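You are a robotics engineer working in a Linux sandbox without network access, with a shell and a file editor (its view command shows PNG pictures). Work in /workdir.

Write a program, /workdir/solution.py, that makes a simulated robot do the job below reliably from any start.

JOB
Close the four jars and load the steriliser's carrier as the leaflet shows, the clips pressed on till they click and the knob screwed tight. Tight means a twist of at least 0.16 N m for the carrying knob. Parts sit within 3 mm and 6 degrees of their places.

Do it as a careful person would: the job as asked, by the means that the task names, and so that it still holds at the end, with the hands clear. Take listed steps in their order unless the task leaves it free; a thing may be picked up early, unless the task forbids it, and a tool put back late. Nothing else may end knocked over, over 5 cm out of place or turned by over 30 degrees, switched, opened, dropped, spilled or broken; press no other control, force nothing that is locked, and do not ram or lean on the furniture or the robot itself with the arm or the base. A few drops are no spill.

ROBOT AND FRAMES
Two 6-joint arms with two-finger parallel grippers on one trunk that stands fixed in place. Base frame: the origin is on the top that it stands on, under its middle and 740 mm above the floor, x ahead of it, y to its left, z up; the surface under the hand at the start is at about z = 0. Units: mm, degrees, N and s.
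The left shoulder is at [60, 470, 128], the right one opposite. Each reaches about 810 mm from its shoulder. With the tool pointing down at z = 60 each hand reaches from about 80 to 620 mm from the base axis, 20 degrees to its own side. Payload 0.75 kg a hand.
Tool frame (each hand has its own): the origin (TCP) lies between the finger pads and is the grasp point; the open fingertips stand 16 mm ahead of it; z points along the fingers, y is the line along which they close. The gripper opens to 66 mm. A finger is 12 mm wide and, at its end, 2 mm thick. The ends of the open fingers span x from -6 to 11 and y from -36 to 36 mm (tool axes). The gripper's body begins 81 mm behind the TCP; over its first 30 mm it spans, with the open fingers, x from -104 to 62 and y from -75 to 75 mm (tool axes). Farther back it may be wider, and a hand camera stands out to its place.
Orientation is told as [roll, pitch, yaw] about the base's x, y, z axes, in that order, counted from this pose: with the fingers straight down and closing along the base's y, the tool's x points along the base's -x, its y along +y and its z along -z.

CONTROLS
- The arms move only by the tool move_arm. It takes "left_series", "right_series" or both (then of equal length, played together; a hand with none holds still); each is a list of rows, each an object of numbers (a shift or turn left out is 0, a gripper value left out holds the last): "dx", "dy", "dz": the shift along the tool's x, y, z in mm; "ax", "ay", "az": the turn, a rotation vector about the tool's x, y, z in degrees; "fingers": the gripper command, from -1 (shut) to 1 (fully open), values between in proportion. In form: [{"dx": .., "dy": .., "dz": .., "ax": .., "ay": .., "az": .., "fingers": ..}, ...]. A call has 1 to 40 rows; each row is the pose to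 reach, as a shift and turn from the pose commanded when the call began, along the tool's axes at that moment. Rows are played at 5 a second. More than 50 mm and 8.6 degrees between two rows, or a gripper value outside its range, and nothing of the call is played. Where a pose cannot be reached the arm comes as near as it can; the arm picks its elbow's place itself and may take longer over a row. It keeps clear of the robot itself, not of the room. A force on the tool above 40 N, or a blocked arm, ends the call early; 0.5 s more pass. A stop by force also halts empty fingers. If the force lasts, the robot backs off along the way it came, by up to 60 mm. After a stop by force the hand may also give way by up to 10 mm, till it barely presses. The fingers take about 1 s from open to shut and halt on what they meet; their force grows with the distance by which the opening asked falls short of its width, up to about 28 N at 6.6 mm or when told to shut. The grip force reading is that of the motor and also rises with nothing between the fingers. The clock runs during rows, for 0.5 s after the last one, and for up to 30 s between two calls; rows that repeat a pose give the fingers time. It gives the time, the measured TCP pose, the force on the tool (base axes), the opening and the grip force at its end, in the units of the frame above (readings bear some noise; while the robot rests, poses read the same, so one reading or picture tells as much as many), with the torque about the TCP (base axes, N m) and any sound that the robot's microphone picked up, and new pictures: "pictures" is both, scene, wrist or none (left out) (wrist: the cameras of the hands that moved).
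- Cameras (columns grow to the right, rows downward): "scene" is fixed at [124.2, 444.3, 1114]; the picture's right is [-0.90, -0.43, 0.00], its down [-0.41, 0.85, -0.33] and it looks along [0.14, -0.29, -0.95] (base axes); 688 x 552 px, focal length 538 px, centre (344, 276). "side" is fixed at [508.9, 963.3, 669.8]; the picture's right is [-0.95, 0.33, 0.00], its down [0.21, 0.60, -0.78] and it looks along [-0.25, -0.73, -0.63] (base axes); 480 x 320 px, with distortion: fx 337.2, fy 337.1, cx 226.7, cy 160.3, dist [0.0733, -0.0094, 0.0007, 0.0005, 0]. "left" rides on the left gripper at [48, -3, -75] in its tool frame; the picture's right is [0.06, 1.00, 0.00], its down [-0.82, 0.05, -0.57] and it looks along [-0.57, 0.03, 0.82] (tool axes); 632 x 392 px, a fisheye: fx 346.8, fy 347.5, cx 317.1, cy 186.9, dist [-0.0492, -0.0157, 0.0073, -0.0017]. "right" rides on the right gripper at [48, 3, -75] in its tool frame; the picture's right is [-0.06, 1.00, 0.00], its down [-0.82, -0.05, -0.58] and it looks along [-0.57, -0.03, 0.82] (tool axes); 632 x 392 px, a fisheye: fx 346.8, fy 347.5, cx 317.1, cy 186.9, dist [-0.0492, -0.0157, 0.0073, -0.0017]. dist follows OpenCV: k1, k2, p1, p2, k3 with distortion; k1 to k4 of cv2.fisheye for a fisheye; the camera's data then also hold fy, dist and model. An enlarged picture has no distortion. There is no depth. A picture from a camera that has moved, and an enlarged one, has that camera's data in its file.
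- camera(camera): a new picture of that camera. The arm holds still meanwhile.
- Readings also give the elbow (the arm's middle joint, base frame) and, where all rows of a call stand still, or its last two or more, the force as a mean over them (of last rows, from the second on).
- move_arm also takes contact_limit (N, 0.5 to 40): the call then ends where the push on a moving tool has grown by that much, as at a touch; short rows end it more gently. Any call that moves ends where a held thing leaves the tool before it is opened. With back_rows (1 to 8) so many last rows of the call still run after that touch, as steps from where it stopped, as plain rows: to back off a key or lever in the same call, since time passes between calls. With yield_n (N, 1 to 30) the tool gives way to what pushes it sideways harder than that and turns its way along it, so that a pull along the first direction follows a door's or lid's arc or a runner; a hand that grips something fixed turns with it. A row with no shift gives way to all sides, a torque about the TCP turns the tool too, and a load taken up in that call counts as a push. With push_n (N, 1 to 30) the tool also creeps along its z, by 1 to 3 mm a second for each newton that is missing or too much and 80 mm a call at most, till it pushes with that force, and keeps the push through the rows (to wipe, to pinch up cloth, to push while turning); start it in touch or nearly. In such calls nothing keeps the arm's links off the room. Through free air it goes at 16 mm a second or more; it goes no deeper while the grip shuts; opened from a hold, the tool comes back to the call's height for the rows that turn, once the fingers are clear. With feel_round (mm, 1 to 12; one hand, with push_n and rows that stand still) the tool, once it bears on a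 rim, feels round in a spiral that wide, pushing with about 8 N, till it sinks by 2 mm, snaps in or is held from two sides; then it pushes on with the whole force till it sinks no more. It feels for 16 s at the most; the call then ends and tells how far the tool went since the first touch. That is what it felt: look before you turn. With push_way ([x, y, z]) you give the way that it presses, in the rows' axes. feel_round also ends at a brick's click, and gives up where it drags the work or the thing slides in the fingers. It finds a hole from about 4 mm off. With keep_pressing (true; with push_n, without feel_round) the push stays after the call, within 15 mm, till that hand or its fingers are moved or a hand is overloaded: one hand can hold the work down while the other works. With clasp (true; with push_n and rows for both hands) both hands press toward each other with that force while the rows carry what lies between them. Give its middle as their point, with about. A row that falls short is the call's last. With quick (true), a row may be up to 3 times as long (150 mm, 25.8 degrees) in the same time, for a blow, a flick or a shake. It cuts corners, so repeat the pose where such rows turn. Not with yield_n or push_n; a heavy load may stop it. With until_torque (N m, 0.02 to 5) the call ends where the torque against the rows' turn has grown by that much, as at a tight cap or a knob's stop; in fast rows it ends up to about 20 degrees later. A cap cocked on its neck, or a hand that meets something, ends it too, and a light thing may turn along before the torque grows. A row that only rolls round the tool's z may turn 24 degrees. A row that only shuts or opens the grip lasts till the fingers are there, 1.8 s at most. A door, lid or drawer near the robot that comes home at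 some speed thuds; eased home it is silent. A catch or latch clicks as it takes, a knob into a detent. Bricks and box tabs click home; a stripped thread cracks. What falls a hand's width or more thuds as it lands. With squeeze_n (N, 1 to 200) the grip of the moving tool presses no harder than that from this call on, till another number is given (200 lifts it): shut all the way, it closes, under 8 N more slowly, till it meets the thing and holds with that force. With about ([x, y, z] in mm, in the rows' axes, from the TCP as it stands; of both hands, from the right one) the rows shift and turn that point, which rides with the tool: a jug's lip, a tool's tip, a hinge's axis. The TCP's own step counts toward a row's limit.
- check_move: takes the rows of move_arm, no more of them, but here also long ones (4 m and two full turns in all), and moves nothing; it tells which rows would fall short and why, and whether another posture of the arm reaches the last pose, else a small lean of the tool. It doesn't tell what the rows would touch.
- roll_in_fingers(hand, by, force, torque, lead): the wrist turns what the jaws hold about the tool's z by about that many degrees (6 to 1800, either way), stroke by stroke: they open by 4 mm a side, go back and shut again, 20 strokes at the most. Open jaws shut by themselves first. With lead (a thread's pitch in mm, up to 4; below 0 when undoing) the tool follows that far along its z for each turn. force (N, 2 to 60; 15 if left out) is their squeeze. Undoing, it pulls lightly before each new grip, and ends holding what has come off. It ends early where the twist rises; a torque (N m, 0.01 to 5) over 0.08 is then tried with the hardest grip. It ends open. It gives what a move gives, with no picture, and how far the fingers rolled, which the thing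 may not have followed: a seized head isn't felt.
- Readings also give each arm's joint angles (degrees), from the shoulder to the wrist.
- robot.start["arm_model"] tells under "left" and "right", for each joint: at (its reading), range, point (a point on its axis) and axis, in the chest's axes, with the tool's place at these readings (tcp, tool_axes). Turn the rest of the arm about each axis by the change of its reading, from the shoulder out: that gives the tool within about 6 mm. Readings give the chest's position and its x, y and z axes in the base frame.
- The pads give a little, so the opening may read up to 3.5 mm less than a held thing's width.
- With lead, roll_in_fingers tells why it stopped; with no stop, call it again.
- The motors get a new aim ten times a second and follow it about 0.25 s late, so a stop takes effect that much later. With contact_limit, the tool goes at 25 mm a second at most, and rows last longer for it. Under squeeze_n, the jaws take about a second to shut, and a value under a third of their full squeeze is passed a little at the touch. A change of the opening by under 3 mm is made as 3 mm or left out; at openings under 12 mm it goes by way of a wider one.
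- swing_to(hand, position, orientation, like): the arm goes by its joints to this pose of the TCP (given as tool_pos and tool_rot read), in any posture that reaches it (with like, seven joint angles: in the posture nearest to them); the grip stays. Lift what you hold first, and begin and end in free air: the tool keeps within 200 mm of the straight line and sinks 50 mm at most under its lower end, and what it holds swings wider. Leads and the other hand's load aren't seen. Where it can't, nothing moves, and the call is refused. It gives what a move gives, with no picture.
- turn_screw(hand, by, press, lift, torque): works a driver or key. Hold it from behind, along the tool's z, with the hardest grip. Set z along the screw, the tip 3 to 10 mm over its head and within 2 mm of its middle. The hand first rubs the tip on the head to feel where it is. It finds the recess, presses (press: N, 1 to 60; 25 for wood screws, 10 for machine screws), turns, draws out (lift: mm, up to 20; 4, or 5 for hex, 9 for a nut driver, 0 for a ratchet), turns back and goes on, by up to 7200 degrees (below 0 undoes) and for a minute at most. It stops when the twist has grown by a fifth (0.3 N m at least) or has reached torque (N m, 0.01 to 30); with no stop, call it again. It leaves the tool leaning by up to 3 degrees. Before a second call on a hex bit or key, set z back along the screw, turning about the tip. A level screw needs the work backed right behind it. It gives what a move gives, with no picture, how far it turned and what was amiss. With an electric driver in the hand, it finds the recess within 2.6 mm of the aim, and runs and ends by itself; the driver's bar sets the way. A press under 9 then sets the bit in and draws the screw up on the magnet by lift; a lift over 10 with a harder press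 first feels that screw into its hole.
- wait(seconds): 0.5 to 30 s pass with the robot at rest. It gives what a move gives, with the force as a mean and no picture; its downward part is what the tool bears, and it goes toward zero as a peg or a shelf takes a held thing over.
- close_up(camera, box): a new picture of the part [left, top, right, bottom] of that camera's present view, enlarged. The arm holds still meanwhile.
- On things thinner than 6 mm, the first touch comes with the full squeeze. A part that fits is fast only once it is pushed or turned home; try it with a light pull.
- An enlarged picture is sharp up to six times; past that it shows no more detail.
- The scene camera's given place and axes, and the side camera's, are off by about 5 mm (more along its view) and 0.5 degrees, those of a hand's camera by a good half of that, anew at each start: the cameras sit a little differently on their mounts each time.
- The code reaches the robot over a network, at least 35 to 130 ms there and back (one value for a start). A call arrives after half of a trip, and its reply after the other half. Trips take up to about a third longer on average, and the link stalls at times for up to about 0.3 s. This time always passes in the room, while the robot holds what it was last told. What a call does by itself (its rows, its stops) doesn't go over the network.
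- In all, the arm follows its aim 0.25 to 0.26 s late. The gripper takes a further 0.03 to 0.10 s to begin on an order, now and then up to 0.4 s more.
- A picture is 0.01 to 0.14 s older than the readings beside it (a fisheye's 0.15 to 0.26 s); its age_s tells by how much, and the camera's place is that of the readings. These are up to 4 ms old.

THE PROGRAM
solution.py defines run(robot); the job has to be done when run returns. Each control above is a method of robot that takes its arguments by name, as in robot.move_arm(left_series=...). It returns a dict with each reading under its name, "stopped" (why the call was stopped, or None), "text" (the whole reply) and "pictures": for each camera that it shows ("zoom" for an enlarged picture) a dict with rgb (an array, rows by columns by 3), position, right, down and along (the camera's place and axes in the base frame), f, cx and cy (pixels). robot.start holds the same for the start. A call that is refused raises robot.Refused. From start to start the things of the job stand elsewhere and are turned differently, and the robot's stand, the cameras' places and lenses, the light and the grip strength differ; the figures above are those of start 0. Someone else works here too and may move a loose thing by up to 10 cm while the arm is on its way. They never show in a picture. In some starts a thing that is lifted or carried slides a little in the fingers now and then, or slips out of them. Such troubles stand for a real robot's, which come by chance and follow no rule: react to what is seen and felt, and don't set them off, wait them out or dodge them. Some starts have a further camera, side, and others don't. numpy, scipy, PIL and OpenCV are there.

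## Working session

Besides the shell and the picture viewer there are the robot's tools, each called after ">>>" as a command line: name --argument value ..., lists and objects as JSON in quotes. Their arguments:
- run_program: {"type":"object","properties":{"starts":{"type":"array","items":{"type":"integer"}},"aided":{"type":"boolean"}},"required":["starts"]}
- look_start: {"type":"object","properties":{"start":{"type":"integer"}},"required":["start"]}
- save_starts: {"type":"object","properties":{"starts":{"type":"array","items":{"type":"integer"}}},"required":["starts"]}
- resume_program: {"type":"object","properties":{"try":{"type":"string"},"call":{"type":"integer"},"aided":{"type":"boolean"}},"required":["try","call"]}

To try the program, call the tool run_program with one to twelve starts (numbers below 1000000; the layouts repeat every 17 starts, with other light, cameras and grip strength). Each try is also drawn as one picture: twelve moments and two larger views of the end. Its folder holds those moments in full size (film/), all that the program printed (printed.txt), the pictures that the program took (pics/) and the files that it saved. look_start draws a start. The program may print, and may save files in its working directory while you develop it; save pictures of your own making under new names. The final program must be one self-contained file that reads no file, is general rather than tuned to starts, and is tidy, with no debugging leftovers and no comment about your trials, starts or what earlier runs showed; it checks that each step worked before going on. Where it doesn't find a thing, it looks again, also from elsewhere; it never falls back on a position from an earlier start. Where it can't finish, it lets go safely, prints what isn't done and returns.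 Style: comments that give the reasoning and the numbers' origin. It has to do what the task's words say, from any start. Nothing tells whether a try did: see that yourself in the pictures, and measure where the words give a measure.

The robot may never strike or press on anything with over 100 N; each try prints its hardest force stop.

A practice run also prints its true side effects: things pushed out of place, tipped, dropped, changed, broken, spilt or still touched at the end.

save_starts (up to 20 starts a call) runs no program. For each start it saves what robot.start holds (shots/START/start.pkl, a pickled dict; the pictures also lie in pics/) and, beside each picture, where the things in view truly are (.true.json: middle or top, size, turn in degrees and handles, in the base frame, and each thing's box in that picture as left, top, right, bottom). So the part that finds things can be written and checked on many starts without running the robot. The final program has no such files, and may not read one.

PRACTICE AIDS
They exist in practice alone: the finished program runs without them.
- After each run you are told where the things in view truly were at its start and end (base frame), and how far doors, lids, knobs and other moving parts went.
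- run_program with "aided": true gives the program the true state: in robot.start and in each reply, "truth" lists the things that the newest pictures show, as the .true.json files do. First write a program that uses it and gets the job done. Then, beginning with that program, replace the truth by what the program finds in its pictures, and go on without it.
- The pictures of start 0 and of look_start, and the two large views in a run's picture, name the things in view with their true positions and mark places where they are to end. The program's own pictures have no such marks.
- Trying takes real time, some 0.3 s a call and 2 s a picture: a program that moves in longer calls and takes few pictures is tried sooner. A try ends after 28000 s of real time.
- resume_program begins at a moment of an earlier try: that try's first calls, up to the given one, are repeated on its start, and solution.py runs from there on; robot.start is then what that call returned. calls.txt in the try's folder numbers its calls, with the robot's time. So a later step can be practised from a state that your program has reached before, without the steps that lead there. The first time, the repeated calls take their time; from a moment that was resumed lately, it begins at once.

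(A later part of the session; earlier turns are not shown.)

```bash
cd /workdir; cat src/k_job.py
```

```text
# ---------------------------------------------------------------------------------------------
# The job
# ---------------------------------------------------------------------------------------------

# The knob drops 3.5 mm over its stud before the thread begins; it sinks by 1.25 mm a turn.
THREAD, PITCH = 8.5, 1.25
TIGHT = 0.42    # N m as read: twice what is asked, with the wrist's friction on top


class Seat:
    """A place for one thing, given in the carrier's frame. In a stack it is centred on the seat below."""

    def __init__(self, kind, local, below=None):
        self.kind, self.local, self.below, self.thing = kind, local, below, None

    @property
    def stack(self):
        return [self.below.thing, *self.below.stack] if self.below else []

    def pose(self, carrier):
        pose = carrier.pose @ self.local
        if self.below and self.below.thing:
            pose[:2, 3] = self.below.thing.pose[:2, 3]
        return pose

    def miss(self, thing, carrier):
        """A thing's shift from this seat along the seat's axes, and its turn about the upright."""
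        local = inverse(self.pose(carrier)) @ thing.pose
        return local[:3, 3], wrap(bearing(local[:3, 0]), 360 / len(HANDLING[self.kind].turns))

    def holds(self, thing, carrier):
        """A seal or a clip stands high, and may lean, until it is pressed; the tube has some play."""
        offset, yaw = self.miss(thing, carrier)
        high, leaning = (7, 9) if self.kind in (SEAL, CLIP, THERMOMETER) else (4.5, 3.5)
        return length(offset[:2]) < 4.5 and abs(offset[2]) < high and lean(thing.pose) < leaning and abs(yaw) < 20


def leaflet_steps():
    """The leaflet's steps in their order, each a list of seats that may be filled in any order.

    Its view from above, with the tube at the top, gives each jar's ring and each seal's tab, and
    has all clips lie crosswise.
    """
    stacks = []
    for jar, ring, tab in zip(JARS, (135, 45, 225, 315), (135, 45, 45, 135)):
        foot, stack = turn("z", ring) @ shift(RING_RADIUS, 0, SEAT_LEVEL) @ turn("z", -ring), [None]
        for kind, height, yaw in ((jar, 0, 0), (SEAL, 77, tab), (LID, 74.1, 0), (CLIP, 91.1, 0)):
            stack.append(Seat(kind, foot @ shift(0, 0, height) @ turn("z", yaw), stack[-1]))
        stacks.append(stack[1:])
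    return [*map(list, zip(*stacks)), [Seat(KNOB, shift(0, 0, WASHER_TOP))], [Seat(THERMOMETER, shift(0, TUBE_Y, SEAT_LEVEL))]]


def askew(tools, direction):
    """A cost for fingers that do not close along this direction."""
    return 2 * np.sin(np.radians(bearing(tools[:, :3, 1]) - bearing(direction))) ** 2


def all_round(pose, make, *arguments):
    """The tool poses that make() gives for each tilt, at each turn about the pose's z axis."""
    height, *rest = arguments
    return ((pose @ turn("z", ROUND))[:, None] @ np.array([make(height, tilt, *rest) for tilt in TILTS])).reshape(-1, 4, 4)


class Job(Hands):
    SPARE_TRIES = 10    # for each thing

    def __init__(self, robot):
        super().__init__(robot)
        self.steps = leaflet_steps()
        self.failures = []      # (thing, arm, grip) of the moves that went wrong
        self.move = None
        self.false_alarms = 0   # how often a hand has missed the carrier in this step, though it stood in its place
        self.handy = set()      # things that need not be brought out before their turn
        self.tight = False

    @property
    def seated(self):
        return [seat.thing for step in self.steps for seat in step if seat.thing]

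    def loose(self, kind):
        return [thing for thing in self.all(kind) if thing not in self.seated]

    # ----- one thing

    def choose(self, seats):
        """The next thing and its seat: as few things as possible should have to change hands."""
        things = list(dict.fromkeys(thing for seat in seats for thing in self.loose(seat.kind)))
        handling = HANDLING[seats[0].kind]
        places = np.array([seat.pose(self.carrier) for seat in seats])
        at_things = grip_costs(self.arms, handling, np.array([thing.pose for thing in things]))
        costs = np.minimum(at_things[:, None] + 1.5 * grip_costs(self.arms, handling, places), 4).min(3)
        for (i, thing), (j, seat) in itertools.product(enumerate(things), enumerate(seats)):
            costs[i, j] += 1e3 * (thing.kind is not seat.kind) + 2 * sum(failed is thing for failed, *_ in self.failures)
            # One that lies askew on a seat has to be seen to before another is put there.
            costs[i, j] -= 100 * (length((thing.pose - places[j])[:2, 3]) < 35)
        pairs = zip(*optimize.linear_sum_assignment(costs.min(2)))
        i, j = min(pairs, key=lambda pair: np.min(costs[pair] + [arm in self.parked for arm in self.arms]))
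        return things[i], seats[j]

    def fetch(self, thing, seat, coming=()):
        """Get the thing into a grip that can seat it, by way of the table where it needs another.

        With blocks that are yet to come, it is only brought to a place where it can wait.
        """
        for _ in range(6):
            under = [other for other in self.seated if length((other.pose - thing.pose)[:2, 3]) < 20]
            here, there = self.blocks(thing, *under), self.blocks(thing, *seat.stack)
            self.move = thing, None, None
            arm, grip, stop = plan(self.arms, thing, seat.pose(self.carrier), here, there,
                                   [failure[1:] for failure in self.failures], coming)
            self.move = thing, arm, grip
            arm.heard = ""
            self.take(arm, thing, grip, here)
            if thing.kind is CLIP and under and self.snaps_on():
                return self.let_go(seat.pose(self.carrier))
            self.raise_load(here)
            if stop is None:
                return
            self.put_down(stop, [*here, *coming])
            if coming:
                return
        raise Trouble(f"the {thing.kind.name} does not get to its place")

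    def snaps_on(self):
        """A clip that is to be set straight may snap on as it is gripped, and would carry its jar off."""
        load, arm = self.load, self.load.arm
        self.lift(shift(0, 0, 10) @ load.taken_at)
        if "snap" in arm.heard:
            arm.go(arm.line(load.taken_at), pace=5)
        return "snap" in arm.heard

    def bring_out(self, seat):
        """Move the things of this seat's kind that the closed jars would hem in, while a hand gets at them."""
        # The jars have 2 mm of play, and what only the scene camera has seen is known to about 4 mm.
        coming = [part + [0, 0, 0, 0, 0, 6, 4] for upper in itertools.chain(*self.steps[:4])
                  for part in Thing(upper.kind, upper.pose(self.carrier)).blocks()]
        for thing in self.loose(seat.kind):
            if thing not in self.handy:
                now, later = (grip_costs(self.arms, HANDLING[seat.kind], thing.pose[None], blocks, picking=True).min()
                              for blocks in (self.blocks(thing), self.blocks(thing, *self.all(*JARS)) + coming))
                if later > now + 0.5 and len(self.failures) < 3:
                    log('BRING OUT',thing.kind.name,thing.middle,now,later)  # DEV
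                    self.fetch(thing, seat, coming)
                if np.isfinite(min(now, later)):    # else a loose jar may be in the way, which will go
                    self.handy.add(thing)

    def put_in(self, seat):
        """Lower the load into its seat. Where it lands on the rim, it is lifted and aimed anew."""
        load = self.load
        hosts = [thing for thing in seat.stack if thing.kind is not LID]    # clear glass hardly shows
        if not hosts and self.false_alarms < 2:     # else the scene camera's measure of the carrier has to do
            hosts = [self.carrier]
        load.arm.heard = ""
        for _ in range(3):
            tool = self.carry(seat.pose(self.carrier), self.blocks(load.thing, *seat.stack), hosts)
            self.cur=(tool,seat);snap(self)  # DEV
            mouth = load.handling.mouth
            if seat.kind is KNOB:
                if self.lower(tool, mouth, THREAD - 4) < mouth + 2 and self.start_thread(tool):
                    return tool
            elif self.lower(tool, mouth, load.grip.drop or -1.5) < max(0.6 * mouth, load.grip.drop + 4.5):
                return tool
            load.arm.go(load.arm.line(shift(0, 0, load.handling.lift) @ tool), pace=10)
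        raise Trouble(f"the {seat.kind.name} does not go in")

    def fill(self, thing, seat):
        # What was lost from sight may have been found in its seat; then only pressed parts are set anew.
        if not self.load and (seat.kind in (SEAL, CLIP) or not seat.holds(thing, self.carrier)):
            self.fetch(thing, seat)
        if self.load:
            self.mount(thing, seat)
        seat.thing = thing
        log('PLACED',thing.kind.name,*seat.miss(thing,self.carrier),lean(thing.pose),'t',max(a.reply['t'] for a in self.arms));truth(thing.kind.name,thing.middle);snap(self)  # DEV

    def mount(self, thing, seat):
        """Put the held thing into its seat, see that it sits true, and press it home if it needs that."""
        arm = self.load.arm
        tool = self.put_in(seat)
        self.let_go()
        if seat.kind is KNOB:
            thing.pose = shift(0, 0, THREAD) @ seat.pose(self.carrier)
        elif seat.kind is CLIP and "snap" in arm.heard:
            thing.pose = seat.pose(self.carrier)    # a soft one snaps on while it is lowered
        else:
            drop = max(seat.miss(thing, self.carrier)[0][2] - 3, 0)     # what was let go above its seat has fallen in
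            thing.pose = shift(0, 0, -drop) @ thing.pose
            thing.pose = self.look_at(arm, thing, tool, 5)
            log('LET GO',thing.kind.name,*seat.miss(thing,self.carrier),lean(thing.pose));truth(thing.kind.name,thing.middle)  # DEV
            if not seat.holds(thing, self.carrier):
                raise Trouble(f"the {thing.kind.name} sits askew")
        if seat.kind is SEAL:
            self.press_seal(arm, thing, seat, tool)
        if seat.kind is CLIP and "snap" not in arm.heard:
            self.press_clip(arm, thing, seat, tool)

    # ----- seals and clips

    def press(self, arm, thing, seat, top, opening, direction, forces):
        """Press with the fingertips on the thing's top, harder step by step, or till it snaps."""
        flat = shift(*thing.pose[:2, 3], seat.pose(self.carrier)[2, 3]) @ turn("z", bearing(direction))
        tools = all_round(flat, touch, top)
        tool = self.reach_over(arm, tools, opening, self.blocks(thing, *seat.stack), askew(tools, direction))
        arm.settle(shift(0, 0, 8) @ tool, TIP, UP, (0.8, 0.8, 2))
        arm.advance(shift(0, 0, -2) @ tool)
        for force in forces:
            log('  press',arm.miss(tool,TIP),arm.reply[arm.side+'_wrist_force'],arm.reply['stopped'],arm.reply.get('heard'))  # DEV
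            if arm.stopped or "snap" in arm.heard:
                break
            arm.bear_down(force)
        log('  press',arm.miss(tool,TIP),arm.reply[arm.side+'_wrist_force'],arm.reply['stopped'],arm.reply.get('heard'))  # DEV
        arm.go(arm.line(shift(0, 0, 20) @ tool), pace=10)

    def square_seal(self, arm, seal, seat):
        """Pinch seal and flange together. That centres the seal, and the jar is turned with its tab."""
        axis = shift(*seal.pose[:2, 3] / 2 + seat.below.thing.pose[:2, 3] / 2, SEAT_LEVEL)
        tools = all_round(axis, pinch, 74.5, 2)
        on_tab = askew(tools, seal.pose[:3, 0]) < 0.4       # within 27 degrees of it
        tool = self.reach_over(arm, tools, FULL_OPENING, self.blocks(seal, *seat.stack),
                               np.where(on_tab, np.inf, askew(tools, seal.pose[:3, 2])))
        arm.settle(tool, TIP, UP, (1.2, 1.2, 1.3))
        arm.set_fingers(0)
        _, yaw = seat.miss(seal, self.carrier)
        arm.advance(axis @ turn("z", -yaw) @ inverse(axis) @ tool)
        seal.pose = axis @ turn("z", -yaw) @ inverse(axis) @ seal.pose
        self.open_up(arm, FULL_OPENING)

    def press_seal(self, arm, seal, seat, tool):
        """A seal rests on the lip's chamfer until it is pushed down on both sides, with some 10 N."""
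        for done in range(4):
            if lean(seal.pose) > 2.2 or abs(seat.miss(seal, self.carrier)[1]) > 2.5:
                self.square_seal(arm, seal, seat)
                seal.pose = self.look_at(arm, seal, tool, 4)
            self.press(arm, seal, seat, 4, 50, seal.pose[:3, 2], [9, 9])
            seal.pose = self.look_at(arm, seal, tool, 4)
            log('PRESSED',*seat.miss(seal,self.carrier),lean(seal.pose));truth('seal',seal.middle)  # DEV
            if lean(seal.pose) < 1.3 + 0.4 * done and abs(seat.miss(seal, self.carrier)[1]) < 2.5 + 0.5 * done:
                return
        raise Trouble("the seal does not lie flat")

    def press_clip(self, arm, clip, seat, tool):
        """Press till it snaps. That centres it, but only from close by, and it cannot be turned afterwards."""
        seal = seat.stack[1]
        for _ in range(3):
            # The jar has 2 mm of play in its ring, and the clip may have pushed it.
            fit = self.fit(arm, seal, 3, settled=True)
            if fit.score > 0.5 and fit.seen > 0.25:
                seat.below.thing.pose[:2, 3] = seal.pose[:2, 3] = fit.pose[:2, 3]
            offset, yaw = seat.miss(clip, self.carrier)
            log('CLIP',offset,yaw,lean(clip.pose))  # DEV
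            if abs(offset[1]) > 2 or abs(yaw) > 3:
                raise Trouble("the clip sits askew")
            # The robot ends a push at 40 N.
            self.press(arm, clip, seat, 10.4, 0, clip.pose[:3, 1], [4] * 10)
            if "snap" in arm.heard:
                clip.pose = seat.pose(self.carrier)
                return
            arm.set_fingers(50)
            clip.pose = self.look_at(arm, clip, tool, 5)
        raise Trouble("the clip does not snap on")

    # ----- the knob

    @staticmethod
    def stroke(arm, tool):
        """The readings between which the wrist rolls the knob.

        A leaning tool tips its pads as it rolls, and is rolled only as far as keeps that under 11 degrees.
        """
        tilt = 180 - lean(tool)
        if tilt < 11:
            return -150, 150
        half = np.degrees(np.arcsin(np.sin(np.radians(11)) / np.sin(np.radians(tilt))))
        return np.clip(arm.solve(tool)[5] + [-half, half], -160, 160)

    @staticmethod
    def twist(arm):
        """The torque on the wrist's last joint. Its friction makes up about 0.05 N m of it."""
        return abs(arm.read_pose(arm.reply)[:3, 2] @ arm.reply[arm.side + "_wrist_torque"])

    def spin(self, arm, last, twists):
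        """Roll the knob on to this reading of the wrist; tells whether it has met resistance.

        With 14 N the pads slip at about 0.3 N m, which spares the thread when the knob seats. But
        slipping pads creep off the knob, so the roll is slow, and ends at any rise over the twists so far.
        """
        arm.set_fingers(0, 14)
        for part in np.diff(np.linspace(arm.aim[5], last, int((last - arm.aim[5]) / 100) + 2)):
            stopped = arm.roll(part, 8, until_torque=0.15)
            log('  roll',arm.joints[5].round(1),round(self.twist(arm),2),arm.tool()[:3,3],arm.reply[arm.side+'_wrist_force'],stopped,arm.reply.get('heard'))  # DEV
            if stopped or self.twist(arm) > np.median(twists) + 0.08:
                return True
            twists.append(self.twist(arm))
        return False

    def wring(self, arm):
        """Tighten with the full grip. The soft wrist gives 0.16 N m a degree, so single degrees dose it."""
        arm.set_fingers(0)
        twists = []
        while len(twists) < 14 and max(twists, default=0) < TIGHT:
            stopped = arm.roll(1, 2)
            log('  tighten',arm.joints[5].round(1),round(self.twist(arm),2),stopped,arm.reply.get('heard'))  # DEV
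            if stopped:
                raise Trouble(f"the {arm.side} arm was stopped: {stopped}")
            twists.append(self.twist(arm))
        # Where the pads slip short of that, a steady 0.3 N m still leaves 0.16 beyond the most friction.
        return twists[-1] >= TIGHT or np.mean(twists[-6:]) > 0.3

    def start_thread(self, tool):
        """Give the knob a first turn, and try with a pull of some 5 N whether the thread has taken."""
        arm = self.load.arm
        arm.roll(min(120, self.stroke(arm, tool)[1] - arm.aim[5]), 12, until_torque=0.25)
        before = arm.tool()
        arm.follow(arm.line(shift(0, 0, 8) @ before), pace=4, learn=False)
        log('PULL',arm.tool()[2,3]-before[2,3],arm.reply[arm.side+'_wrist_force'],arm.opening)  # DEV
        return arm.tool()[2, 3] - before[2, 3] < 4

    def tighten_knob(self):
        """Screw the knob down stroke by stroke, with the hand following it."""
        seat, handling = self.steps[4][0], HANDLING[KNOB]
        knob, place, blocks = seat.thing, seat.pose(self.carrier), self.blocks(seat.thing)
        costs = grip_costs(self.arms, handling, place[None], blocks)[0] + [2 * grip.cost for grip in handling.grips]
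        best = np.unravel_index(costs.argmin(), costs.shape)
        arm, grip = self.arms[best[0]], handling.grips[best[1]]
        self.use(arm)
        self.set_opening(arm, FULL_OPENING)
        tool = best_turn(arm, knob, grip, place, blocks)[0] @ grip.pose
        with contextlib.suppress(Lost):     # it cannot leave its post, which tells its place well enough
            knob.pose[:2, 3] = self.look_at(arm, knob, tool, 4, settled=True)[:2, 3]
        tool = shift(*(knob.pose - place)[:2, 3]) @ tool
        first, last = self.stroke(arm, tool)
        log('KNOB',arm.side,180-lean(tool),first,last,(knob.pose-place)[:3,3])  # DEV
        felt, twists = False, [0.14]    # the most friction that the wrist shows
        for done in range(int(3 * THREAD / PITCH * 360 / (last - first))):
            # Tipped pads may bind, so resistance is tried with a fresh grip in the middle of a stroke.
            roll = (first + last) / 2 if felt else first
            posture = np.append(arm.solve(shift(0, 0, knob.pose[2, 3] - WASHER_TOP) @ tool)[:5], roll)
            if not done:
                self.go_to(arm, arm.tool(posture) @ BACK_OFF)
            arm.go([posture], pace=40 if done else 10)
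            arm.settle(arm.tool(posture), [0, 0, 0], UP, (0.8, 0.8, 2))
            tight = felt and self.wring(arm)
            felt = not felt and self.spin(arm, last, twists)
            knob.pose[2, 3] = max(WASHER_TOP, knob.pose[2, 3] - PITCH * (arm.joints[5] - roll) / 360)
            arm.set_fingers(FULL_OPENING)
            if tight:
                break
        self.open_up(arm, FULL_OPENING)
        log('TIGHT',tight,done,knob.pose[:3,3],'t',arm.reply['t'])  # DEV
        with contextlib.suppress(Lost):     # unseen, its height goes by the turns
            knob.pose = self.look_at(arm, knob, tool, 4)
        log('TIGHT',knob.pose[:3,3])  # DEV
        if not tight or knob.pose[2, 3] > WASHER_TOP + 3.5:
            raise Trouble("the knob does not come tight on its washer")
        self.tight = True
        snap(self)  # DEV

    # ----- the whole job

    def attempt(self, action, tries):
        """Do something, and after each trouble put things in order and try again."""
        trouble = None
        for _ in range(tries):
            try:
                self.recover(trouble)
                return action()
            except Trouble as new:
                print("Trouble:", new)
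                log('TROUBLE',new,_tb.format_exc().splitlines()[-6:-1:2]);snap(self)  # DEV
                trouble = new
                if self.move:
                    self.failures.append(self.move)
                    self.move = None
        raise trouble

    def recover(self, trouble):
        """Free the hand, and find what has been lost."""
        if self.load:
            self.confirm_load()
            # The thermometer's stand has less play than its tube, so the thermometer is kept in hand.
            if self.load.handling.rests:
                self.put_back()
        elif trouble:
            for arm in set(self.arms) - self.parked:
                self.step_back(arm, 0)
        if not isinstance(trouble, Lost):
            return
        lost = trouble.thing
        self.lost.append(lost)
        if lost in (self.carrier, *self.seated):
            # The carrier may have been pushed. Only what is missed three times is taken to have left it.
            pushed = self.follow_carrier()
            self.false_alarms += lost is self.carrier and not pushed
            if pushed or lost is self.carrier or self.lost.count(lost) < 3:
                return
            for seat in itertools.chain(*self.steps):
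                if lost in (seat.thing, *seat.stack):
                    seat.thing = None
        self.things.remove(lost)
        self.find(lost.kind, lost)

    def follow_carrier(self):
        """Find the carrier, and tell whether it has been pushed; what stands in it has gone along."""
        self.clear_view()
        pose = self.carrier.pose
        for spread, step, yaws in ((120, 4, np.arange(-40, 41, 4)), (4, 0.8, [0, -2, 2])):
            view = self.close_up(apply(pose, CARRIER.points * (1 + spread / 107)))
            fit = locate(CARRIER_SHAPE, view, pose @ turn("z", yaws), [8, 8, 1, 0.2, 0.2, 5], spread, step)
            pose = levelled(fit.pose)
        log('carrier now',gap(pose,self.carrier.pose),fit.score)  # DEV
        if fit.score < 0.4:
            raise Lost(self.carrier)
        move = pose @ inverse(self.carrier.pose)
        for thing in (self.carrier, *self.seated):
            thing.pose = move @ thing.pose
        return length(gap(pose, inverse(move) @ pose)) > 4

    def advance(self):
        """Do the next thing in the first step of the leaflet that is not complete."""
        if self.steps[4][0].thing and not self.tight:
            return self.tighten_knob()
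        seats, *later = filter(None, ([seat for seat in step if seat.thing is None] for step in self.steps))
        for step in later[:-1]:     # the thermometer, which comes last, can only wait in its stand
            self.bring_out(step[0])
        if not any(self.loose(seat.kind) for seat in seats):
            self.find(seats[0].kind)
            if not self.loose(seats[0].kind):
                raise Hopeless(f"no {seats[0].kind.name} is to be found")
        self.fill(*self.choose(seats))
        self.move, self.failures, self.false_alarms = None, [], 0

    def work(self):
        while self.undone():
            self.attempt(self.advance, self.SPARE_TRIES)

    def withdraw(self):
        """Set down what a hand still holds, and fold both arms away."""
        for action in (self.confirm_load, self.put_back, self.set_down):
            if self.load:
                try_to(action)
        for arm in self.arms:
            try_to(self.park, arm)

    def undone(self):
        names = [seat.kind.name for step in self.steps for seat in step if seat.thing is None]
        return ([f"{name} not in place ({names.count(name)})" for name in dict.fromkeys(names)]
                + ["knob not tight"] * (not self.tight))


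def try_to(action, *arguments):
    try:
        action(*arguments)
    except (Trouble, Hopeless) as trouble:
        print("Gave up:", trouble)


def run(robot):
    job = Job(robot)
    try_to(lambda: (job.attempt(job.set_up, 3), job.work()))
    job.withdraw()
    if job.undone():
        print("Not done:", "; ".join(job.undone()))
    else:
        print("The jars are closed and the carrier is loaded.")
```

```bash
cd /workdir; cat src/i_plan.py src/j_hands.py
```

```text
# ---------------------------------------------------------------------------------------------
# Ways to hold each thing, and which of them the arms can use
# ---------------------------------------------------------------------------------------------

TIP, TIP_HALF = np.array([3.25, 0.0, 16.0]), 5.0    # the middle and half width of the fingertips' edge


class Grip:
    """The tool's pose on a thing and the width that it meets there.

    Its cost is added to a plan's. Some grips only serve to shift a thing, not to seat it, and some
    only hold a thing that hangs plumb. With others the fingers are in the way, and the thing has to
    drop the last millimetres. A light, thin part may be met askew, by any of the angles in skews:
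    the closing fingers turn it straight.
    """

    def __init__(self, pose, width, cost=0.0, seats=True, plumb=False, drop=0.0, skews=(0,)):
        self.pose, self.width, self.cost = pose, width, cost
        self.seats, self.plumb, self.drop, self.skews = seats, plumb, drop, skews
        self.opening = min(FULL_OPENING, width + 13 + max(skews) / 10)

    def swivelled(self, poses, skew):
        """The thing's poses, turned about the upright through the fingertips."""
        tips = np.moveaxis(apply(poses @ self.pose, [TIP])[..., 0, :], -1, 0)
        return shift(*tips) @ turn("z", skew) @ shift(*-tips) @ poses


def pinch(height, tilt, depth=0.0):
    """Fingers that close along y and reach depth beyond the point at this height on the z axis.

    They lean by tilt; above 0 the camera is on the upper side.
    """
    return shift(0, 0, height) @ turn("y", 180 + tilt) @ shift(0, 0, depth) @ shift(*-TIP)


def pinch_above(floor, tilt):
    """A pinch for low things: the tip's lower corner is at floor, 3 mm beyond the z axis at most."""
    sin, cos = np.sin(np.radians(tilt)), np.cos(np.radians(tilt))
    return shift(-np.clip(tilt / 10, -2, 2) * cos, 0, floor + TIP_HALF * abs(sin)) @ pinch(0, tilt)


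def touch(height, tilt):
    """Fingertips that press, with their lower corners, on a level at this height."""
    sin, cos = np.sin(np.radians(tilt)), np.cos(np.radians(tilt))
    return shift(-np.sign(tilt) * TIP_HALF * cos) @ pinch(height + TIP_HALF * abs(sin), tilt)


def seal_grips():
    """A ring squashes when it is gripped across, so it is taken by its tab or by its wall."""
    # The camera is on the ring's side of the tab, and the hand leans away from the ring if at all.
    grips = [Grip(shift(35.5 + tilt / 40) @ pinch_above(-0.5, tilt), 10) for tilt in (0, 10, 20, 30, 40)]
    # At the wall, the inner finger would come down on the jar's lip, which stands 4 mm above the seat.
    # Leaning fingers hold the wall by their corners, and may tip the ring. From one side they hide the tab.
    return grips + [Grip(turn("z", around) @ shift(25.85) @ turn("z", side) @ pinch_above(-0.5, tilt), 5.5,
                         0.5 + abs(tilt) / 30 + 0.3 * (side * (180 - around) < 0), drop=5)
                    for around in range(30, 360, 30) for side in (90, -90) for tilt in (0, 15, -15, 30, -30)]


def clip_grips():
    sides = turn("z", [0, 180])     # the camera may be on either side
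    # By the ends of the block, 3 mm from the bar. At 45 degrees this takes a lying clip and stands it up.
    grips = []
    for angle in (0, 20, 45, 60):
        sin, cos = np.sin(np.radians(angle)), np.cos(np.radians(angle))
        tip = shift(0, -min(angle / 22, 5.5 - TIP_HALF * cos), 4 + TIP_HALF * sin) @ turn("z", 90)
        grips += [Grip(tip @ side @ pinch(0, tilt), 26.2, 0.2, tilt >= -20, skews=(0, 10, -10))
                  for side, tilt in zip(sides, (angle, -angle))]
    tilts, skews = (0, 15, -15, 30, -30, 42, -45, -52), (0, 15, -15, 30, -30)
    # Standing, by the sides of the block.
    grips += [Grip(pinch_above(2, tilt), 14, skews=skews if abs(tilt) > 40 else (0,)) for tilt in tilts]
    # Lying, across the bar and the block, or from the open side by a leg.
    lying = turn("x", -90)
    grips += [Grip(lying @ shift(0, -5.2) @ side @ pinch_above(-5, tilt), 10.4, 0, False, skews=skews)
              for side in sides for tilt in tilts]
    grips += [Grip(lying @ shift(x, 13) @ turn("z", 90) @ side @ pinch_above(-5, way * tilt), 3.5, 0.6, False, skews=skews)
              for x in (-31.5, 31.5) for side, way in zip(sides, (1, -1)) for tilt in (30, 42, 52)]
    return grips


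class Handling:
    """How a kind of thing is moved.

    turns are those about its z axis after which it is the same. It first meets its seat at the
    height mouth above it, and may be set down on the way in the poses of rests. In the hand, where
    it is close and plain to see, its edges have to fit with at least the score sure.
    """

    def __init__(self, grips, turns, mouth, rests, sure):
        self.grips, self.turns, self.mouth, self.rests, self.sure = grips, turn("z", turns), mouth, rests, sure
        self.lift = mouth + 10      # so far it is lifted straight out of a place


ROUND, TILTS = np.arange(0, 360, 15), (0, 10, -10, 20, -20, 30, -30, 40, -40)
YAWS = turn("z", np.arange(0, 360, 30))
# Leaning by these, the hand can turn a round thing from its side onto its foot, or from its head onto its side.
OVERTURNS = (45, -45, -60, 90, -90, 120, 135, -135)
JAR_HANDLING = Handling(
    # It hangs from its flange. A lying jar is held at its middle, where its weight has no lever.
    [Grip(pinch(74.5, tilt, 10), 57.2, plumb=True) for tilt in TILTS]
    + [Grip(pinch(74.5, tilt, 4), 57.2, 0.6, False, plumb=True) for tilt in (55, -60, -70)]
    + [Grip(pinch(42, tilt, 10), 51.4, 0.3, False) for tilt in OVERTURNS],
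    ROUND, RING_TOP - SEAT_LEVEL, [np.eye(4), *(YAWS @ JAR_ON_SIDE.pose)], 0.35)
HANDLING = {
    **{kind: JAR_HANDLING for kind in JARS},
    SEAL: Handling(seal_grips(), [0], 4, [*YAWS], 0.72),
    # The tips stay above the underside of the rim, which comes to lie on the seal.
    LID: Handling([Grip(pinch_above(8, tilt), 57) for tilt in (*TILTS, -50)]
                  + [Grip(pinch(11.2, tilt, 2), 57, 1, False) for tilt in OVERTURNS],
                  ROUND, 7, [np.eye(4), *(YAWS @ LID_ON_EDGE.pose)], 0.6),
    CLIP: Handling(clip_grips(), [0, 180], 23.4, [*(YAWS @ CLIP_ON_SIDE.pose), *(YAWS[:6] @ CLIP_ON_LEGS.pose)], 0.45),
    # The wrist's roll turns the knob, so the tool's axis runs through it and leans as little as it can.
    KNOB: Handling([Grip(shift(0, 0, 26) @ turn("y", 180 + tilt), 36, min(abs(tilt) / 25, 0.8), abs(tilt) <= 20)
                    for tilt in (*TILTS, 3, -3, 6, -6, 15, -15, -52)]
                   + [Grip(pinch(25, tilt, 4), 36, 1, False) for tilt in OVERTURNS],
                   ROUND, STUD_TOP - WASHER_TOP, [np.eye(4), *(YAWS @ KNOB_ON_SIDE.pose)], 0.45),
    # Held by its cap, it hides its own foot and the tube from the camera, so the stem is preferred.
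    THERMOMETER: Handling([Grip(pinch(176, tilt, 6), 16.6, 0.8 + (tilt < 0), plumb=True) for tilt in (0, 25, -25)]
                          + [Grip(pinch(150, tilt, depth), 14.6, 0.5 * (tilt < 0) - 0.3 * (tilt / 40) ** 2 + 2 / depth)
                             for tilt in (45, 60, 75, -45, -60, -75) for depth in (8, 3)],
                          ROUND, TUBE_TOP - SEAT_LEVEL, [], 0.45),
}
BACK_OFF = shift(0, 0, -28)     # this far back along the fingers, the open hand is clear of any thing


def posture_cost(arm, tools):
    """How awkward these tool poses are for the arm. The risk of one more move counts as 1."""
    joints = arm.solve(tools)
    _, _, elbow, forearm, wrist, roll = np.moveaxis(joints, -1, 0)
    room = np.minimum(elbow - JOINT_LOW[2], np.min(np.minimum(joints - JOINT_LOW, JOINT_HIGH - joints), -1))
    cost = (0.3 * ((180 - lean(tools)) / 40) ** 2 + 0.4 * np.exp(-np.abs(room) / 6)
            + 0.15 * (forearm / 90) ** 2 + 0.04 * (roll / 160) ** 2 + 0.3 * np.exp(-np.abs(wrist - JOINT_LOW[4]) / 15))
    return np.where(room > 0, cost, np.inf)


def stance_cost(arm, tools, openings, lift, blocks=None):
    """The cost of taking or leaving a thing with the tool at these poses, open and shut."""
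    cost = np.maximum(posture_cost(arm, tools), posture_cost(arm, shift(0, 0, lift) @ tools))
    able = np.isfinite(cost)
    if blocks is not None and able.any():
        # The fingertips may come right down to what the thing lies on, hence the 3 mm.
        passed = shift(0, 0, 3) @ np.array([tools[able], tools[able] @ BACK_OFF, shift(0, 0, lift) @ tools[able]])
        joints, balls = arm.solve(passed), np.unique(np.vstack([*map(hand_balls, openings)]), axis=0)
        gaps = arm_clearance(arm, joints, balls, blocks, 20).min(0)
        crowding = 0.5 * np.exp(-arm_clearance(arm, joints[0], behind_tips(balls), blocks, 20).clip(0) / 6)
        cost[able] += np.where((gaps > 1.5) & arm.allows(joints[1]), crowding, np.inf)
    return cost


def turn_costs(arm, handling, grip, poses, blocks, picking=False):
    """The cost of a grip for each of its skews, each of a thing's poses and each of its turns."""
    cost = np.where(grip.plumb & (lean(poses) > 15), np.inf, grip.cost / 2)[:, None]
    poses = shift(0, 0, 2.5 * picking) @ poses      # a measured pose may have the thing sunk into the table
    return np.array([stance_cost(arm, grip.swivelled(poses[:, None] @ handling.turns, skew) @ grip.pose,
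                                 (grip.opening, grip.width), handling.lift, blocks) + cost + abs(skew) / 40
                     for skew in (grip.skews if picking else [0])])


def grip_costs(arms, handling, poses, blocks=None, picking=False):
    """For each of a thing's poses, each arm and each grip, the cost at the best of its turns."""
    return np.moveaxis([[turn_costs(arm, handling, grip, poses, blocks, picking).min((0, 2))
                         for grip in handling.grips] for arm in arms], 2, 0)


def best_turn(arm, thing, grip, pose, blocks, picking=False):
    """Of the poses in which the thing is the same, the one that suits the arm best, and the skew."""
    handling = HANDLING[thing.kind]
    costs = turn_costs(arm, handling, grip, pose[None], blocks, picking)[:, 0]
    if not np.isfinite(costs.min()):
        raise Trouble(f"the {arm.side} hand has no room for the {thing.kind.name}")
    skew, best = np.unravel_index(costs.argmin(), costs.shape)
    return pose @ handling.turns[best], grip.skews[skew]


def free_spots(blocks):
    """Places on the table with room for any of the things and the fingers, and how crowded they are."""
    spots = grid(np.arange(110, 540, 40), np.arange(-440, 441, 40), [0])
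    room = beside(spots[:, :1], spots[:, 1:2], np.array(blocks).T).min(1)
    return spots[room > 55], 0.6 * np.exp(-(room[room > 55] - 55) / 25)


def plan(arms, thing, seat, blocks, seat_blocks, failures, coming=()):
    """The first move of the cheapest way to a seat: arm, grip, and where to (None for the seat).

    Where no one grip will do, the thing is set down on the table on the way, up to three times.
    Obstacles are checked only at those stops that the cheapest way comes to use. failures holds
    the pairs of arm and grip that have gone wrong; others get their turn first. With blocks that
    are yet to come, the first move goes to a stop, where the thing is to wait.
    """
    handling = HANDLING[thing.kind]
    poses = np.array([thing.pose, seat])
    costs = np.vstack([grip_costs(arms, handling, poses[:1], blocks, picking=True),
                       1.5 * grip_costs(arms, handling, poses[1:], seat_blocks)])
    costs[1] += [0 if grip.seats else np.inf for grip in handling.grips]
    costs += [[0.2 * failures.count((arm, grip)) ** 2 for grip in handling.grips] for arm in arms]
    crowding, blocks = np.zeros(2), [*blocks, *coming]
    # What stands upright is not laid down again.
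    rests = np.array([rest for rest in handling.rests if lean(rest) < 45 or lean(thing.pose) > 45])
    if len(rests) and (coming or np.min(costs[0] + costs[1]) > 1):
        spots, crowded = free_spots(blocks)
        stops = (shift(*spots.T)[:, None] @ rests).reshape(-1, 4, 4)
        poses, costs = np.vstack([poses, stops]), np.vstack([costs, grip_costs(arms, handling, stops) + 0.05])
        costs[2:] += np.tile(clear_of_table(handling, rests), (len(spots), 1))[:, None]
        crowding = np.append(crowding, np.repeat(crowded, len(rests)))
    unchecked = np.isfinite(costs) & (np.arange(len(poses)) > 1)[:, None, None]
    while True:
        remaining = np.where(np.arange(len(poses)) == 1, 0, np.inf)
        for _ in range(4):
            onward = costs + (remaining + crowding)[:, None, None]
            totals = 1 + costs + onward.min(0)
            if coming:
                totals[0] = 1 + costs[0] + onward[2:].min(0, initial=np.inf)
            remaining = np.minimum(remaining, totals.min((1, 2)))
        if not np.isfinite(remaining[0]):
            raise Lost(thing, "cannot be brought to its place from where it seems to be")
        way, moves = [0], []
        while way[-1] != 1:
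            moves.append(np.unravel_index(totals[way[-1]].argmin(), totals.shape[1:]))
            first = 2 if coming and way == [0] else 1
            way.append(first + onward[first:, moves[-1][0], moves[-1][1]].argmin())
        doubtful = [(a, g, stop) for (a, g), *ends in zip(moves, way, way[1:]) for stop in ends if unchecked[stop, a, g]]
        if not doubtful:
            log('plan',[(arms[a].side,int(g),round(180-float(lean(poses[n]@handling.grips[g].pose))),poses[n][:2,3].round().tolist()) for (a,g),n in zip(moves,way[1:])],round(remaining[0],2))  # DEV
            return arms[moves[0][0]], handling.grips[moves[0][1]], None if way[1] == 1 else poses[way[1]]
        for a, g, stop in doubtful:
            # Checking the next best stops along with it takes hardly longer.
            batch = np.append(np.argsort(np.where(unchecked[:, a, g], onward[:, a, g], np.inf))[:25], stop)
            batch = batch[unchecked[batch, a, g]]
            if len(batch):
                costs[batch, a, g] = turn_costs(arms[a], handling, handling.grips[g], poses[batch], blocks)[0].min(1)
                unchecked[batch, a, g] = False


def clear_of_table(handling, rests):
    """For each rest and grip, 0 if the hand stays above the table and else an endless cost."""
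    tools = shift(0, 0, 3) @ rests[:, None] @ handling.turns
    return np.transpose([np.where(clearance(carried(tools @ grip.pose, hand_balls(grip.opening)), []).max(1) > 1.5,
                                  0, np.inf) for grip in handling.grips])


# ---------------------------------------------------------------------------------------------
# Taking things and putting them down
# ---------------------------------------------------------------------------------------------

def vantage(arm, tool, points, balls, blocks, pillars, mask, rolls):
    """The posture in free air, close to this tool pose, from which the camera best sees the points.

    mask is the camera's view with the fingers, and what they hold, marked as hidden.
    """
    aside, back, up, inward, roll = grid([0, 12, 25, 40, 60, 80, 130], [0, 30, 55], [0, 15, 35, 60, 90, 120],
< truncated lines 250-353 >
...e);show(view,shape,fit.pose)  # DEV
        if fit.score < self.handling.sure or abs(arm.opening - self.width) > 4:
            raise Trouble(f"the {self.thing.kind.name} is not held as it should be")
        self.held = fit.pose
        # Beyond this the fingers would be in the way at the seat; so it gets a new grip if it can.
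        if self.handling.rests and (length(slide[[0, 2]]) > 8 or length(slide[3:5]) > 11):
            raise Trouble(f"the {self.thing.kind.name} hangs askew")


class Hands(Bench):
    """Moves one thing at a time, and measures it with the hand camera at every step."""

    def __init__(self, robot):
        super().__init__(robot)
        self.load = None

    def pillars(self, thing):
        """What may stand between a camera and the thing that it looks at."""
        return [(*other.pose[:2, 3], 27, other.points[:, 2].max()) for other in self.all(*JARS, LID)
                if lean(other.pose) < 10 and length((other.pose - thing.pose)[:2, 3]) > 20]

    def masked(self, view, thing):
        """The view without the load, and without the clips and the knob where they lie higher than the thing."""
        for other in self.all(CLIP, KNOB):
            if other.middle[2] > thing.middle[2] + 5 and not (self.load and self.load.thing is other):
                view.hide(other.points, 4)
        return self.load.masked(view) if self.load else view

    def fit(self, arm, thing, spread, settled=False):
        """Fit the thing within spread mm of where it is thought to be, in a new picture.

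        The height of a settled thing is known, which counts where only a part of it is in sight.
        """
        view = arm.picture(thing.points, 30 + 2 * spread)
        view = self.masked(view, thing)
        shape, pillars = thing.shape_from(view.eye), self.pillars(thing)
        yaws = [0] if lean(thing.pose) < 10 and thing.kind not in (SEAL, CLIP, CARRIER) else [0, -spread / 2, spread / 2]
        guesses = [nudge(thing.pose, [0, 0, z, 0, 0, yaw]) for z in ([0] if settled else [0, -2, 2]) for yaw in yaws]
        pivot = apply(thing.pose, [shape.edges[:, POINT].mean(0)])[0]
        doubt = [spread, spread, 0.8, 0.5, 0.5, 4] if settled else [3, 3, 2, 1.5, 1.5, 4]
        fit = locate(shape, view, guesses, about(pivot, thing.pose, doubt), spread, max(0.7, spread / 10),
                     pillars=pillars, centred=settled).judged()
        # A ring's edges fit at any turn, and those of its tab only when they are close already.
        if thing.kind is SEAL and fit.score > SEAL.enough[2] and abs(spin := tab_turn(view, fit.pose)) > 2:
            turned = fit.pose @ turn("z", spin + np.array([0, -3, 3]))
            other = locate(shape, view, turned, about(pivot, turned[0], doubt), 1, 0.7, pillars=pillars)
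            log('TAB',spin,fit.score,other.score)  # DEV
            fit = other if other.score > fit.score else fit
        log('measure',thing.kind.name,'moved',gap(fit.pose,thing.pose),'score %.2f seen %.2f'%(fit.score,fit.seen));show(view,shape,fit.pose,pillars)  # DEV
        return fit

    def measure(self, arm, thing, spread, settled=False):
        """The thing's pose. Where it isn't clearly found at once, it is looked for farther round."""
        fit = self.fit(arm, thing, spread, settled)
        if fit.seen < 0.1:      # hidden, which is no sign that it has gone
            return thing.pose
        if fit.score < thing.kind.enough[2] + 0.1:
            wider = self.fit(arm, thing, 2 * spread + 4, settled)
            fit = wider if wider.seen > 0.1 and wider.score > fit.score + 0.03 else fit
        if fit.score < thing.kind.enough[2]:
            raise Lost(thing)
        return fit.pose

    def bulk(self, arm):
        if self.load and self.load.arm is arm:
            return self.load.balls(), self.blocks(self.load.thing)
        return super().bulk(arm)

    def go_by_joints(self, arm, posture, pace=40):
        """Glass and rubber hang by the pads' friction alone, so a load is carried more slowly."""
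        super().go_by_joints(arm, posture, 28 if self.load else pace)

    def stow(self, arm):
        """A load is not swung out over the floor; it waits over the place that it came from."""
        if self.load and self.load.arm is arm:
            self.go_to(arm, self.load.raised)
        else:
            super().stow(arm)

    def step_back(self, arm, opening):
        """Draw an empty hand back if it is close to something, or would be with this opening."""
        swept = np.vstack([hand_balls(width) for width in np.linspace(arm.opening, opening, 4)])
        if clearance(carried(arm.tool(), swept), [part for thing in self.things for part in thing.blocks()]) < 2:
            log('STEP BACK')  # DEV
            arm.go(arm.line(arm.tool() @ BACK_OFF), pace=10)

    def set_opening(self, arm, opening):
        """Make an empty hand ready, without catching hold of anything on the way."""
        self.step_back(arm, opening)
        arm.set_fingers(opening)
        if arm.opening > opening + 3.5:
            self.open_up(arm, FULL_OPENING)
            raise Trouble(f"something is between the {arm.side} hand's fingers")

    def look_at(self, arm, thing, tool, spread, settled=False):
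        """Measure a thing from close to this tool pose."""
        mask = arm.without_fingers(arm.lens, arm.opening)
        points = apply(thing.pose, thing.shape_from((tool @ arm.mount)[:3, 3] + 60 * UP).edges[:, POINT])
        if thing.kind is CARRIER:   # only the part that the load is to go into matters
            points = points[length((points - (tool @ self.load.held)[:3, 3])[:, :2]) < 40]
        balls, blocks = self.bulk(arm)
        if self.load:
            mask, rolls = self.load.masked(mask), [0]
        else:   # an empty hand may roll its camera round to a better side, but is not to straddle anything
            balls, rolls = np.vstack([balls, hand_balls(0)]), [0, 90, -90, 180]
        self.go_by_joints(arm, vantage(arm, tool, points, balls, blocks, self.pillars(thing), mask, rolls))
        return self.measure(arm, thing, spread, settled)

    def take(self, arm, thing, grip, blocks):
        """Measure the thing, and close the fingers on it."""
        self.use(arm)
        self.set_opening(arm, grip.opening)
        thing.pose, skew = best_turn(arm, thing, grip, thing.pose, blocks, picking=True)
        thing.pose = self.look_at(arm, thing, grip.swivelled(thing.pose, skew) @ grip.pose, 14)
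        tool = grip.swivelled(thing.pose, skew) @ grip.pose
        joints = arm.solve(np.array([tool, tool @ BACK_OFF]))
        if (np.any((joints < JOINT_LOW - 4) | (joints > JOINT_HIGH + 4))
                or arm_clearance(arm, joints, behind_tips(hand_balls(grip.opening)), blocks).min() < -3):
            raise Trouble(f"the {thing.kind.name} lies otherwise than was planned for")
        self.go_to(arm, tool @ BACK_OFF)
        arm.settle(tool @ shift(0, 0, -22), TIP, -tool[:3, 2], 1.5)
        # Someone may have moved it since, so one last look before the fingers go down round it.
        fit = self.fit(arm, thing, 3, settled=True)
        if fit.seen > 0.3 and fit.score < 0.7 * thing.kind.enough[2]:
            raise Lost(thing)
        try:
            self.close_in(arm, tool)
        except Trouble:
            self.open_up(arm, grip.opening)
            raise
        arm.set_fingers(0)
        log('gripped',arm.opening,arm.reply[arm.side+'_finger_force'],'skew',skew)  # DEV
        # The pads give by up to 3.5 mm, and a rubber wall by some more.
        if not max(1, grip.width - 6) < arm.opening < grip.width + 6:
            self.open_up(arm, grip.opening)
            raise Trouble(f"the {thing.kind.name} was missed")
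        # The fingers have centred it and squared it to their pads; only the miss along the pads remains.
        miss = to_six(inverse(arm.tool()) @ tool) * [1, 0, 1, 0, 1, 0]
        self.load = Load(arm, thing, grip, to_pose(miss) @ inverse(grip.pose))

    def raise_load(self, blocks):
        load = self.load
        if load.thing.kind in JARS and gravity_load(load.arm.joints)[1] > MOST_LOAD:
            self.draw_in(blocks)
        self.lift(load.raised)
        load.check(Load.NEW)    # only now does it hang by the grip, and show if it tips

    @staticmethod
    def close_in(arm, tool):
        """Bring the open fingers round a thing in one go if they can, since rocking may push it away."""
        for short in (8, 0):
            arm.advance(tool @ shift(0, 0, -short), catch_up=True)
            log('  in',short,arm.miss(tool @ shift(0, 0, -short), TIP))  # DEV
            arm.check_free(tool @ shift(0, 0, -short), TIP, 6)
        if length(arm.miss(tool, TIP)) > 1.6:
            arm.settle(tool, TIP, -tool[:3, 2], 1.3)

    def draw_in(self, blocks):
        """Slide the load over the table toward the shoulder, till that has the strength to lift it."""
        load, arm = self.load, self.load.arm
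        aside, way, yaw = grid(np.arange(-60, 61, 15), [30, 50, 70, 90, 110], [0, -10, 10, -20, 20]).T
        home = np.radians(bearing((SHOULDERS[arm.side] - load.pose)[:2, 3]) + aside)
        steps = np.column_stack([way * np.cos(home), way * np.sin(home), 0 * way, 0 * way, 0 * way, yaw])
        tools = nudge(shift(0, 0, 4) @ arm.tool(), np.linspace(0.1, 1, 10)[:, None, None] * steps)
        gaps = arm_clearance(arm, arm.solve(shift(0, 0, 10) @ tools), load.balls(), blocks).min(0)
        costs = (posture_cost(arm, tools).max(0) + way / 400 + np.exp(-gaps.clip(0) / 4)
                 + np.maximum(gravity_load(arm.solve(tools[-1]))[:, 1] - MOST_LOAD + 0.5, 0))
        best = np.argmin(np.where(gaps > 1, costs, np.inf))
        log('DRAW',steps[best],costs[best],gaps[best],gravity_load(arm.joints)[1],gravity_load(arm.solve(tools[-1,best]))[1])  # DEV
        if gaps[best] > 1 and np.isfinite(costs[best]):
            try:
                arm.go(arm.solve(tools[:, best]), pace=10)
            finally:
                # Should it have to be put back, then here.
                sunk = shift(0, 0, load.taken_at[2, 3] - arm.tool()[2, 3])
                load.taken_at, load.taken_from = sunk @ arm.tool(), sunk @ load.pose
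            log('  drawn',arm.miss(tools[-1,best],TIP),arm.reply[arm.side+'_wrist_force'])  # DEV

    def lift(self, tool):
        """At a stretch the joints' friction may swallow most of a lift, so what is missing is made up."""
        arm = self.load.arm
        for _ in range(4):
            arm.go(arm.line(tool), pace=10)
            log('  lift',arm.miss(tool,TIP))  # DEV
            if arm.miss(tool, TIP)[2] > -5:
                break

    def carry(self, place, blocks, hosts=()):
        """Bring the load to just above its place. Tells the tool's pose for it at the place.

        Of the hosts that the load is to sit on, the first that shows is measured from nearly the
        same posture, so that what errors the arm has left cancel out.
        """
        load, arm = self.load, self.load.arm
        self.use(arm)
        lift = shift(0, 0, load.handling.lift)
        place, _ = best_turn(arm, load.thing, load.grip, place, blocks)
        for host in hosts:
            try:
                pose = self.look_at(arm, host, lift @ place @ inverse(load.held), 3, settled=True)
            except Lost:
                if host is hosts[-1]:
                    raise
                continue
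            place = shift(*apply(pose @ inverse(host.pose), [place[:3, 3]])[0] - place[:3, 3]) @ place
            host.pose[:2, 3] = pose[:2, 3]
            break
        self.go_to(arm, lift @ place @ inverse(load.held))
        load.check()
        return place @ inverse(load.held)

    def lower(self, tool, mouth, to=-1.5):
        """Lower the load through the mouth of its place; tells how far above the place it stopped."""
        arm, foot = self.load.arm, self.load.held[:3, 3]
        arm.settle(shift(0, 0, mouth + 3) @ tool, foot, UP, (0.6, 0.6, 2.0))
        for height in np.linspace(mouth + 3, to, int((mouth + 3 - to) / 10) + 2)[1:]:
            stopped = arm.advance(shift(0, 0, height) @ tool)
            log('  down',round(height,1),arm.miss(tool, foot),arm.reply[arm.side+'_wrist_force'],arm.reply['stopped'],arm.reply.get('heard'))  # DEV
            if stopped:
                raise Trouble(f"the {arm.side} arm was stopped: {stopped}")
            # The arm gives by about 1 mm for each newton, so lagging by 7 mm means a light touch.
            if arm.miss(tool, foot)[2] > height + 7:
                break
        return arm.miss(tool, foot)[2]

    @staticmethod
    def open_up(arm, opening):
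        arm.set_fingers(opening)
        arm.go(arm.line(arm.tool() @ BACK_OFF), pace=10)

    def let_go(self, pose=None):
        """Open the hand and draw it back. The load comes to lie in this pose, if that is known."""
        load, self.load = self.load, None
        load.thing.pose = load.pose if pose is None else pose
        self.open_up(load.arm, load.grip.opening)

    def put_down(self, place, blocks):
        """Set the load on the table or the rack, and let go only once it has come down."""
        for _ in range(3):
            tool = self.carry(place, blocks)
            if self.lower(tool, 0) < 5:
                return self.let_go(tool @ self.load.held)
            self.lift(shift(0, 0, 10) @ self.load.arm.tool())
        raise Trouble(f"the {self.load.thing.kind.name} does not come down")

    def confirm_load(self):
        """After a trouble, find out whether the hand still holds its load."""
        load = self.load
        load.arm.set_fingers(0)
        if load.arm.opening < max(1, load.width - 4):
            self.load, load.thing.pose = None, load.pose
            raise Lost(load.thing)
        load.width = load.arm.opening

    def put_back(self):
        """Free the hand where it took its load: however that hangs, there is room for both."""
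        load = self.load
        self.go_to(load.arm, load.raised)
        load.arm.follow(load.arm.line(load.taken_at), pace=5, learn=False, contact_limit=20)
        self.let_go(load.taken_from)

    def set_down(self):
        """As a last resort, lower the load straight down till something bears it."""
        arm = self.load.arm
        drop = apply(self.load.pose, self.load.thing.kind.points)[:, 2].min() + 3
        arm.follow(arm.line(shift(0, 0, -drop) @ arm.tool()), pace=5, learn=False, contact_limit=8)
        self.let_go()

    def reach_over(self, arm, tools, opening, blocks, costs=0):
        """Choose the handiest of these tool poses, and bring the hand to just above it."""
        costs = stance_cost(arm, tools, [opening], 18, blocks) + costs
        if not np.isfinite(costs.min()):
            raise Trouble(f"the {arm.side} hand has no room")
        self.set_opening(arm, opening)
        self.go_to(arm, shift(0, 0, 18) @ tools[costs.argmin()])
        return tools[costs.argmin()]
```

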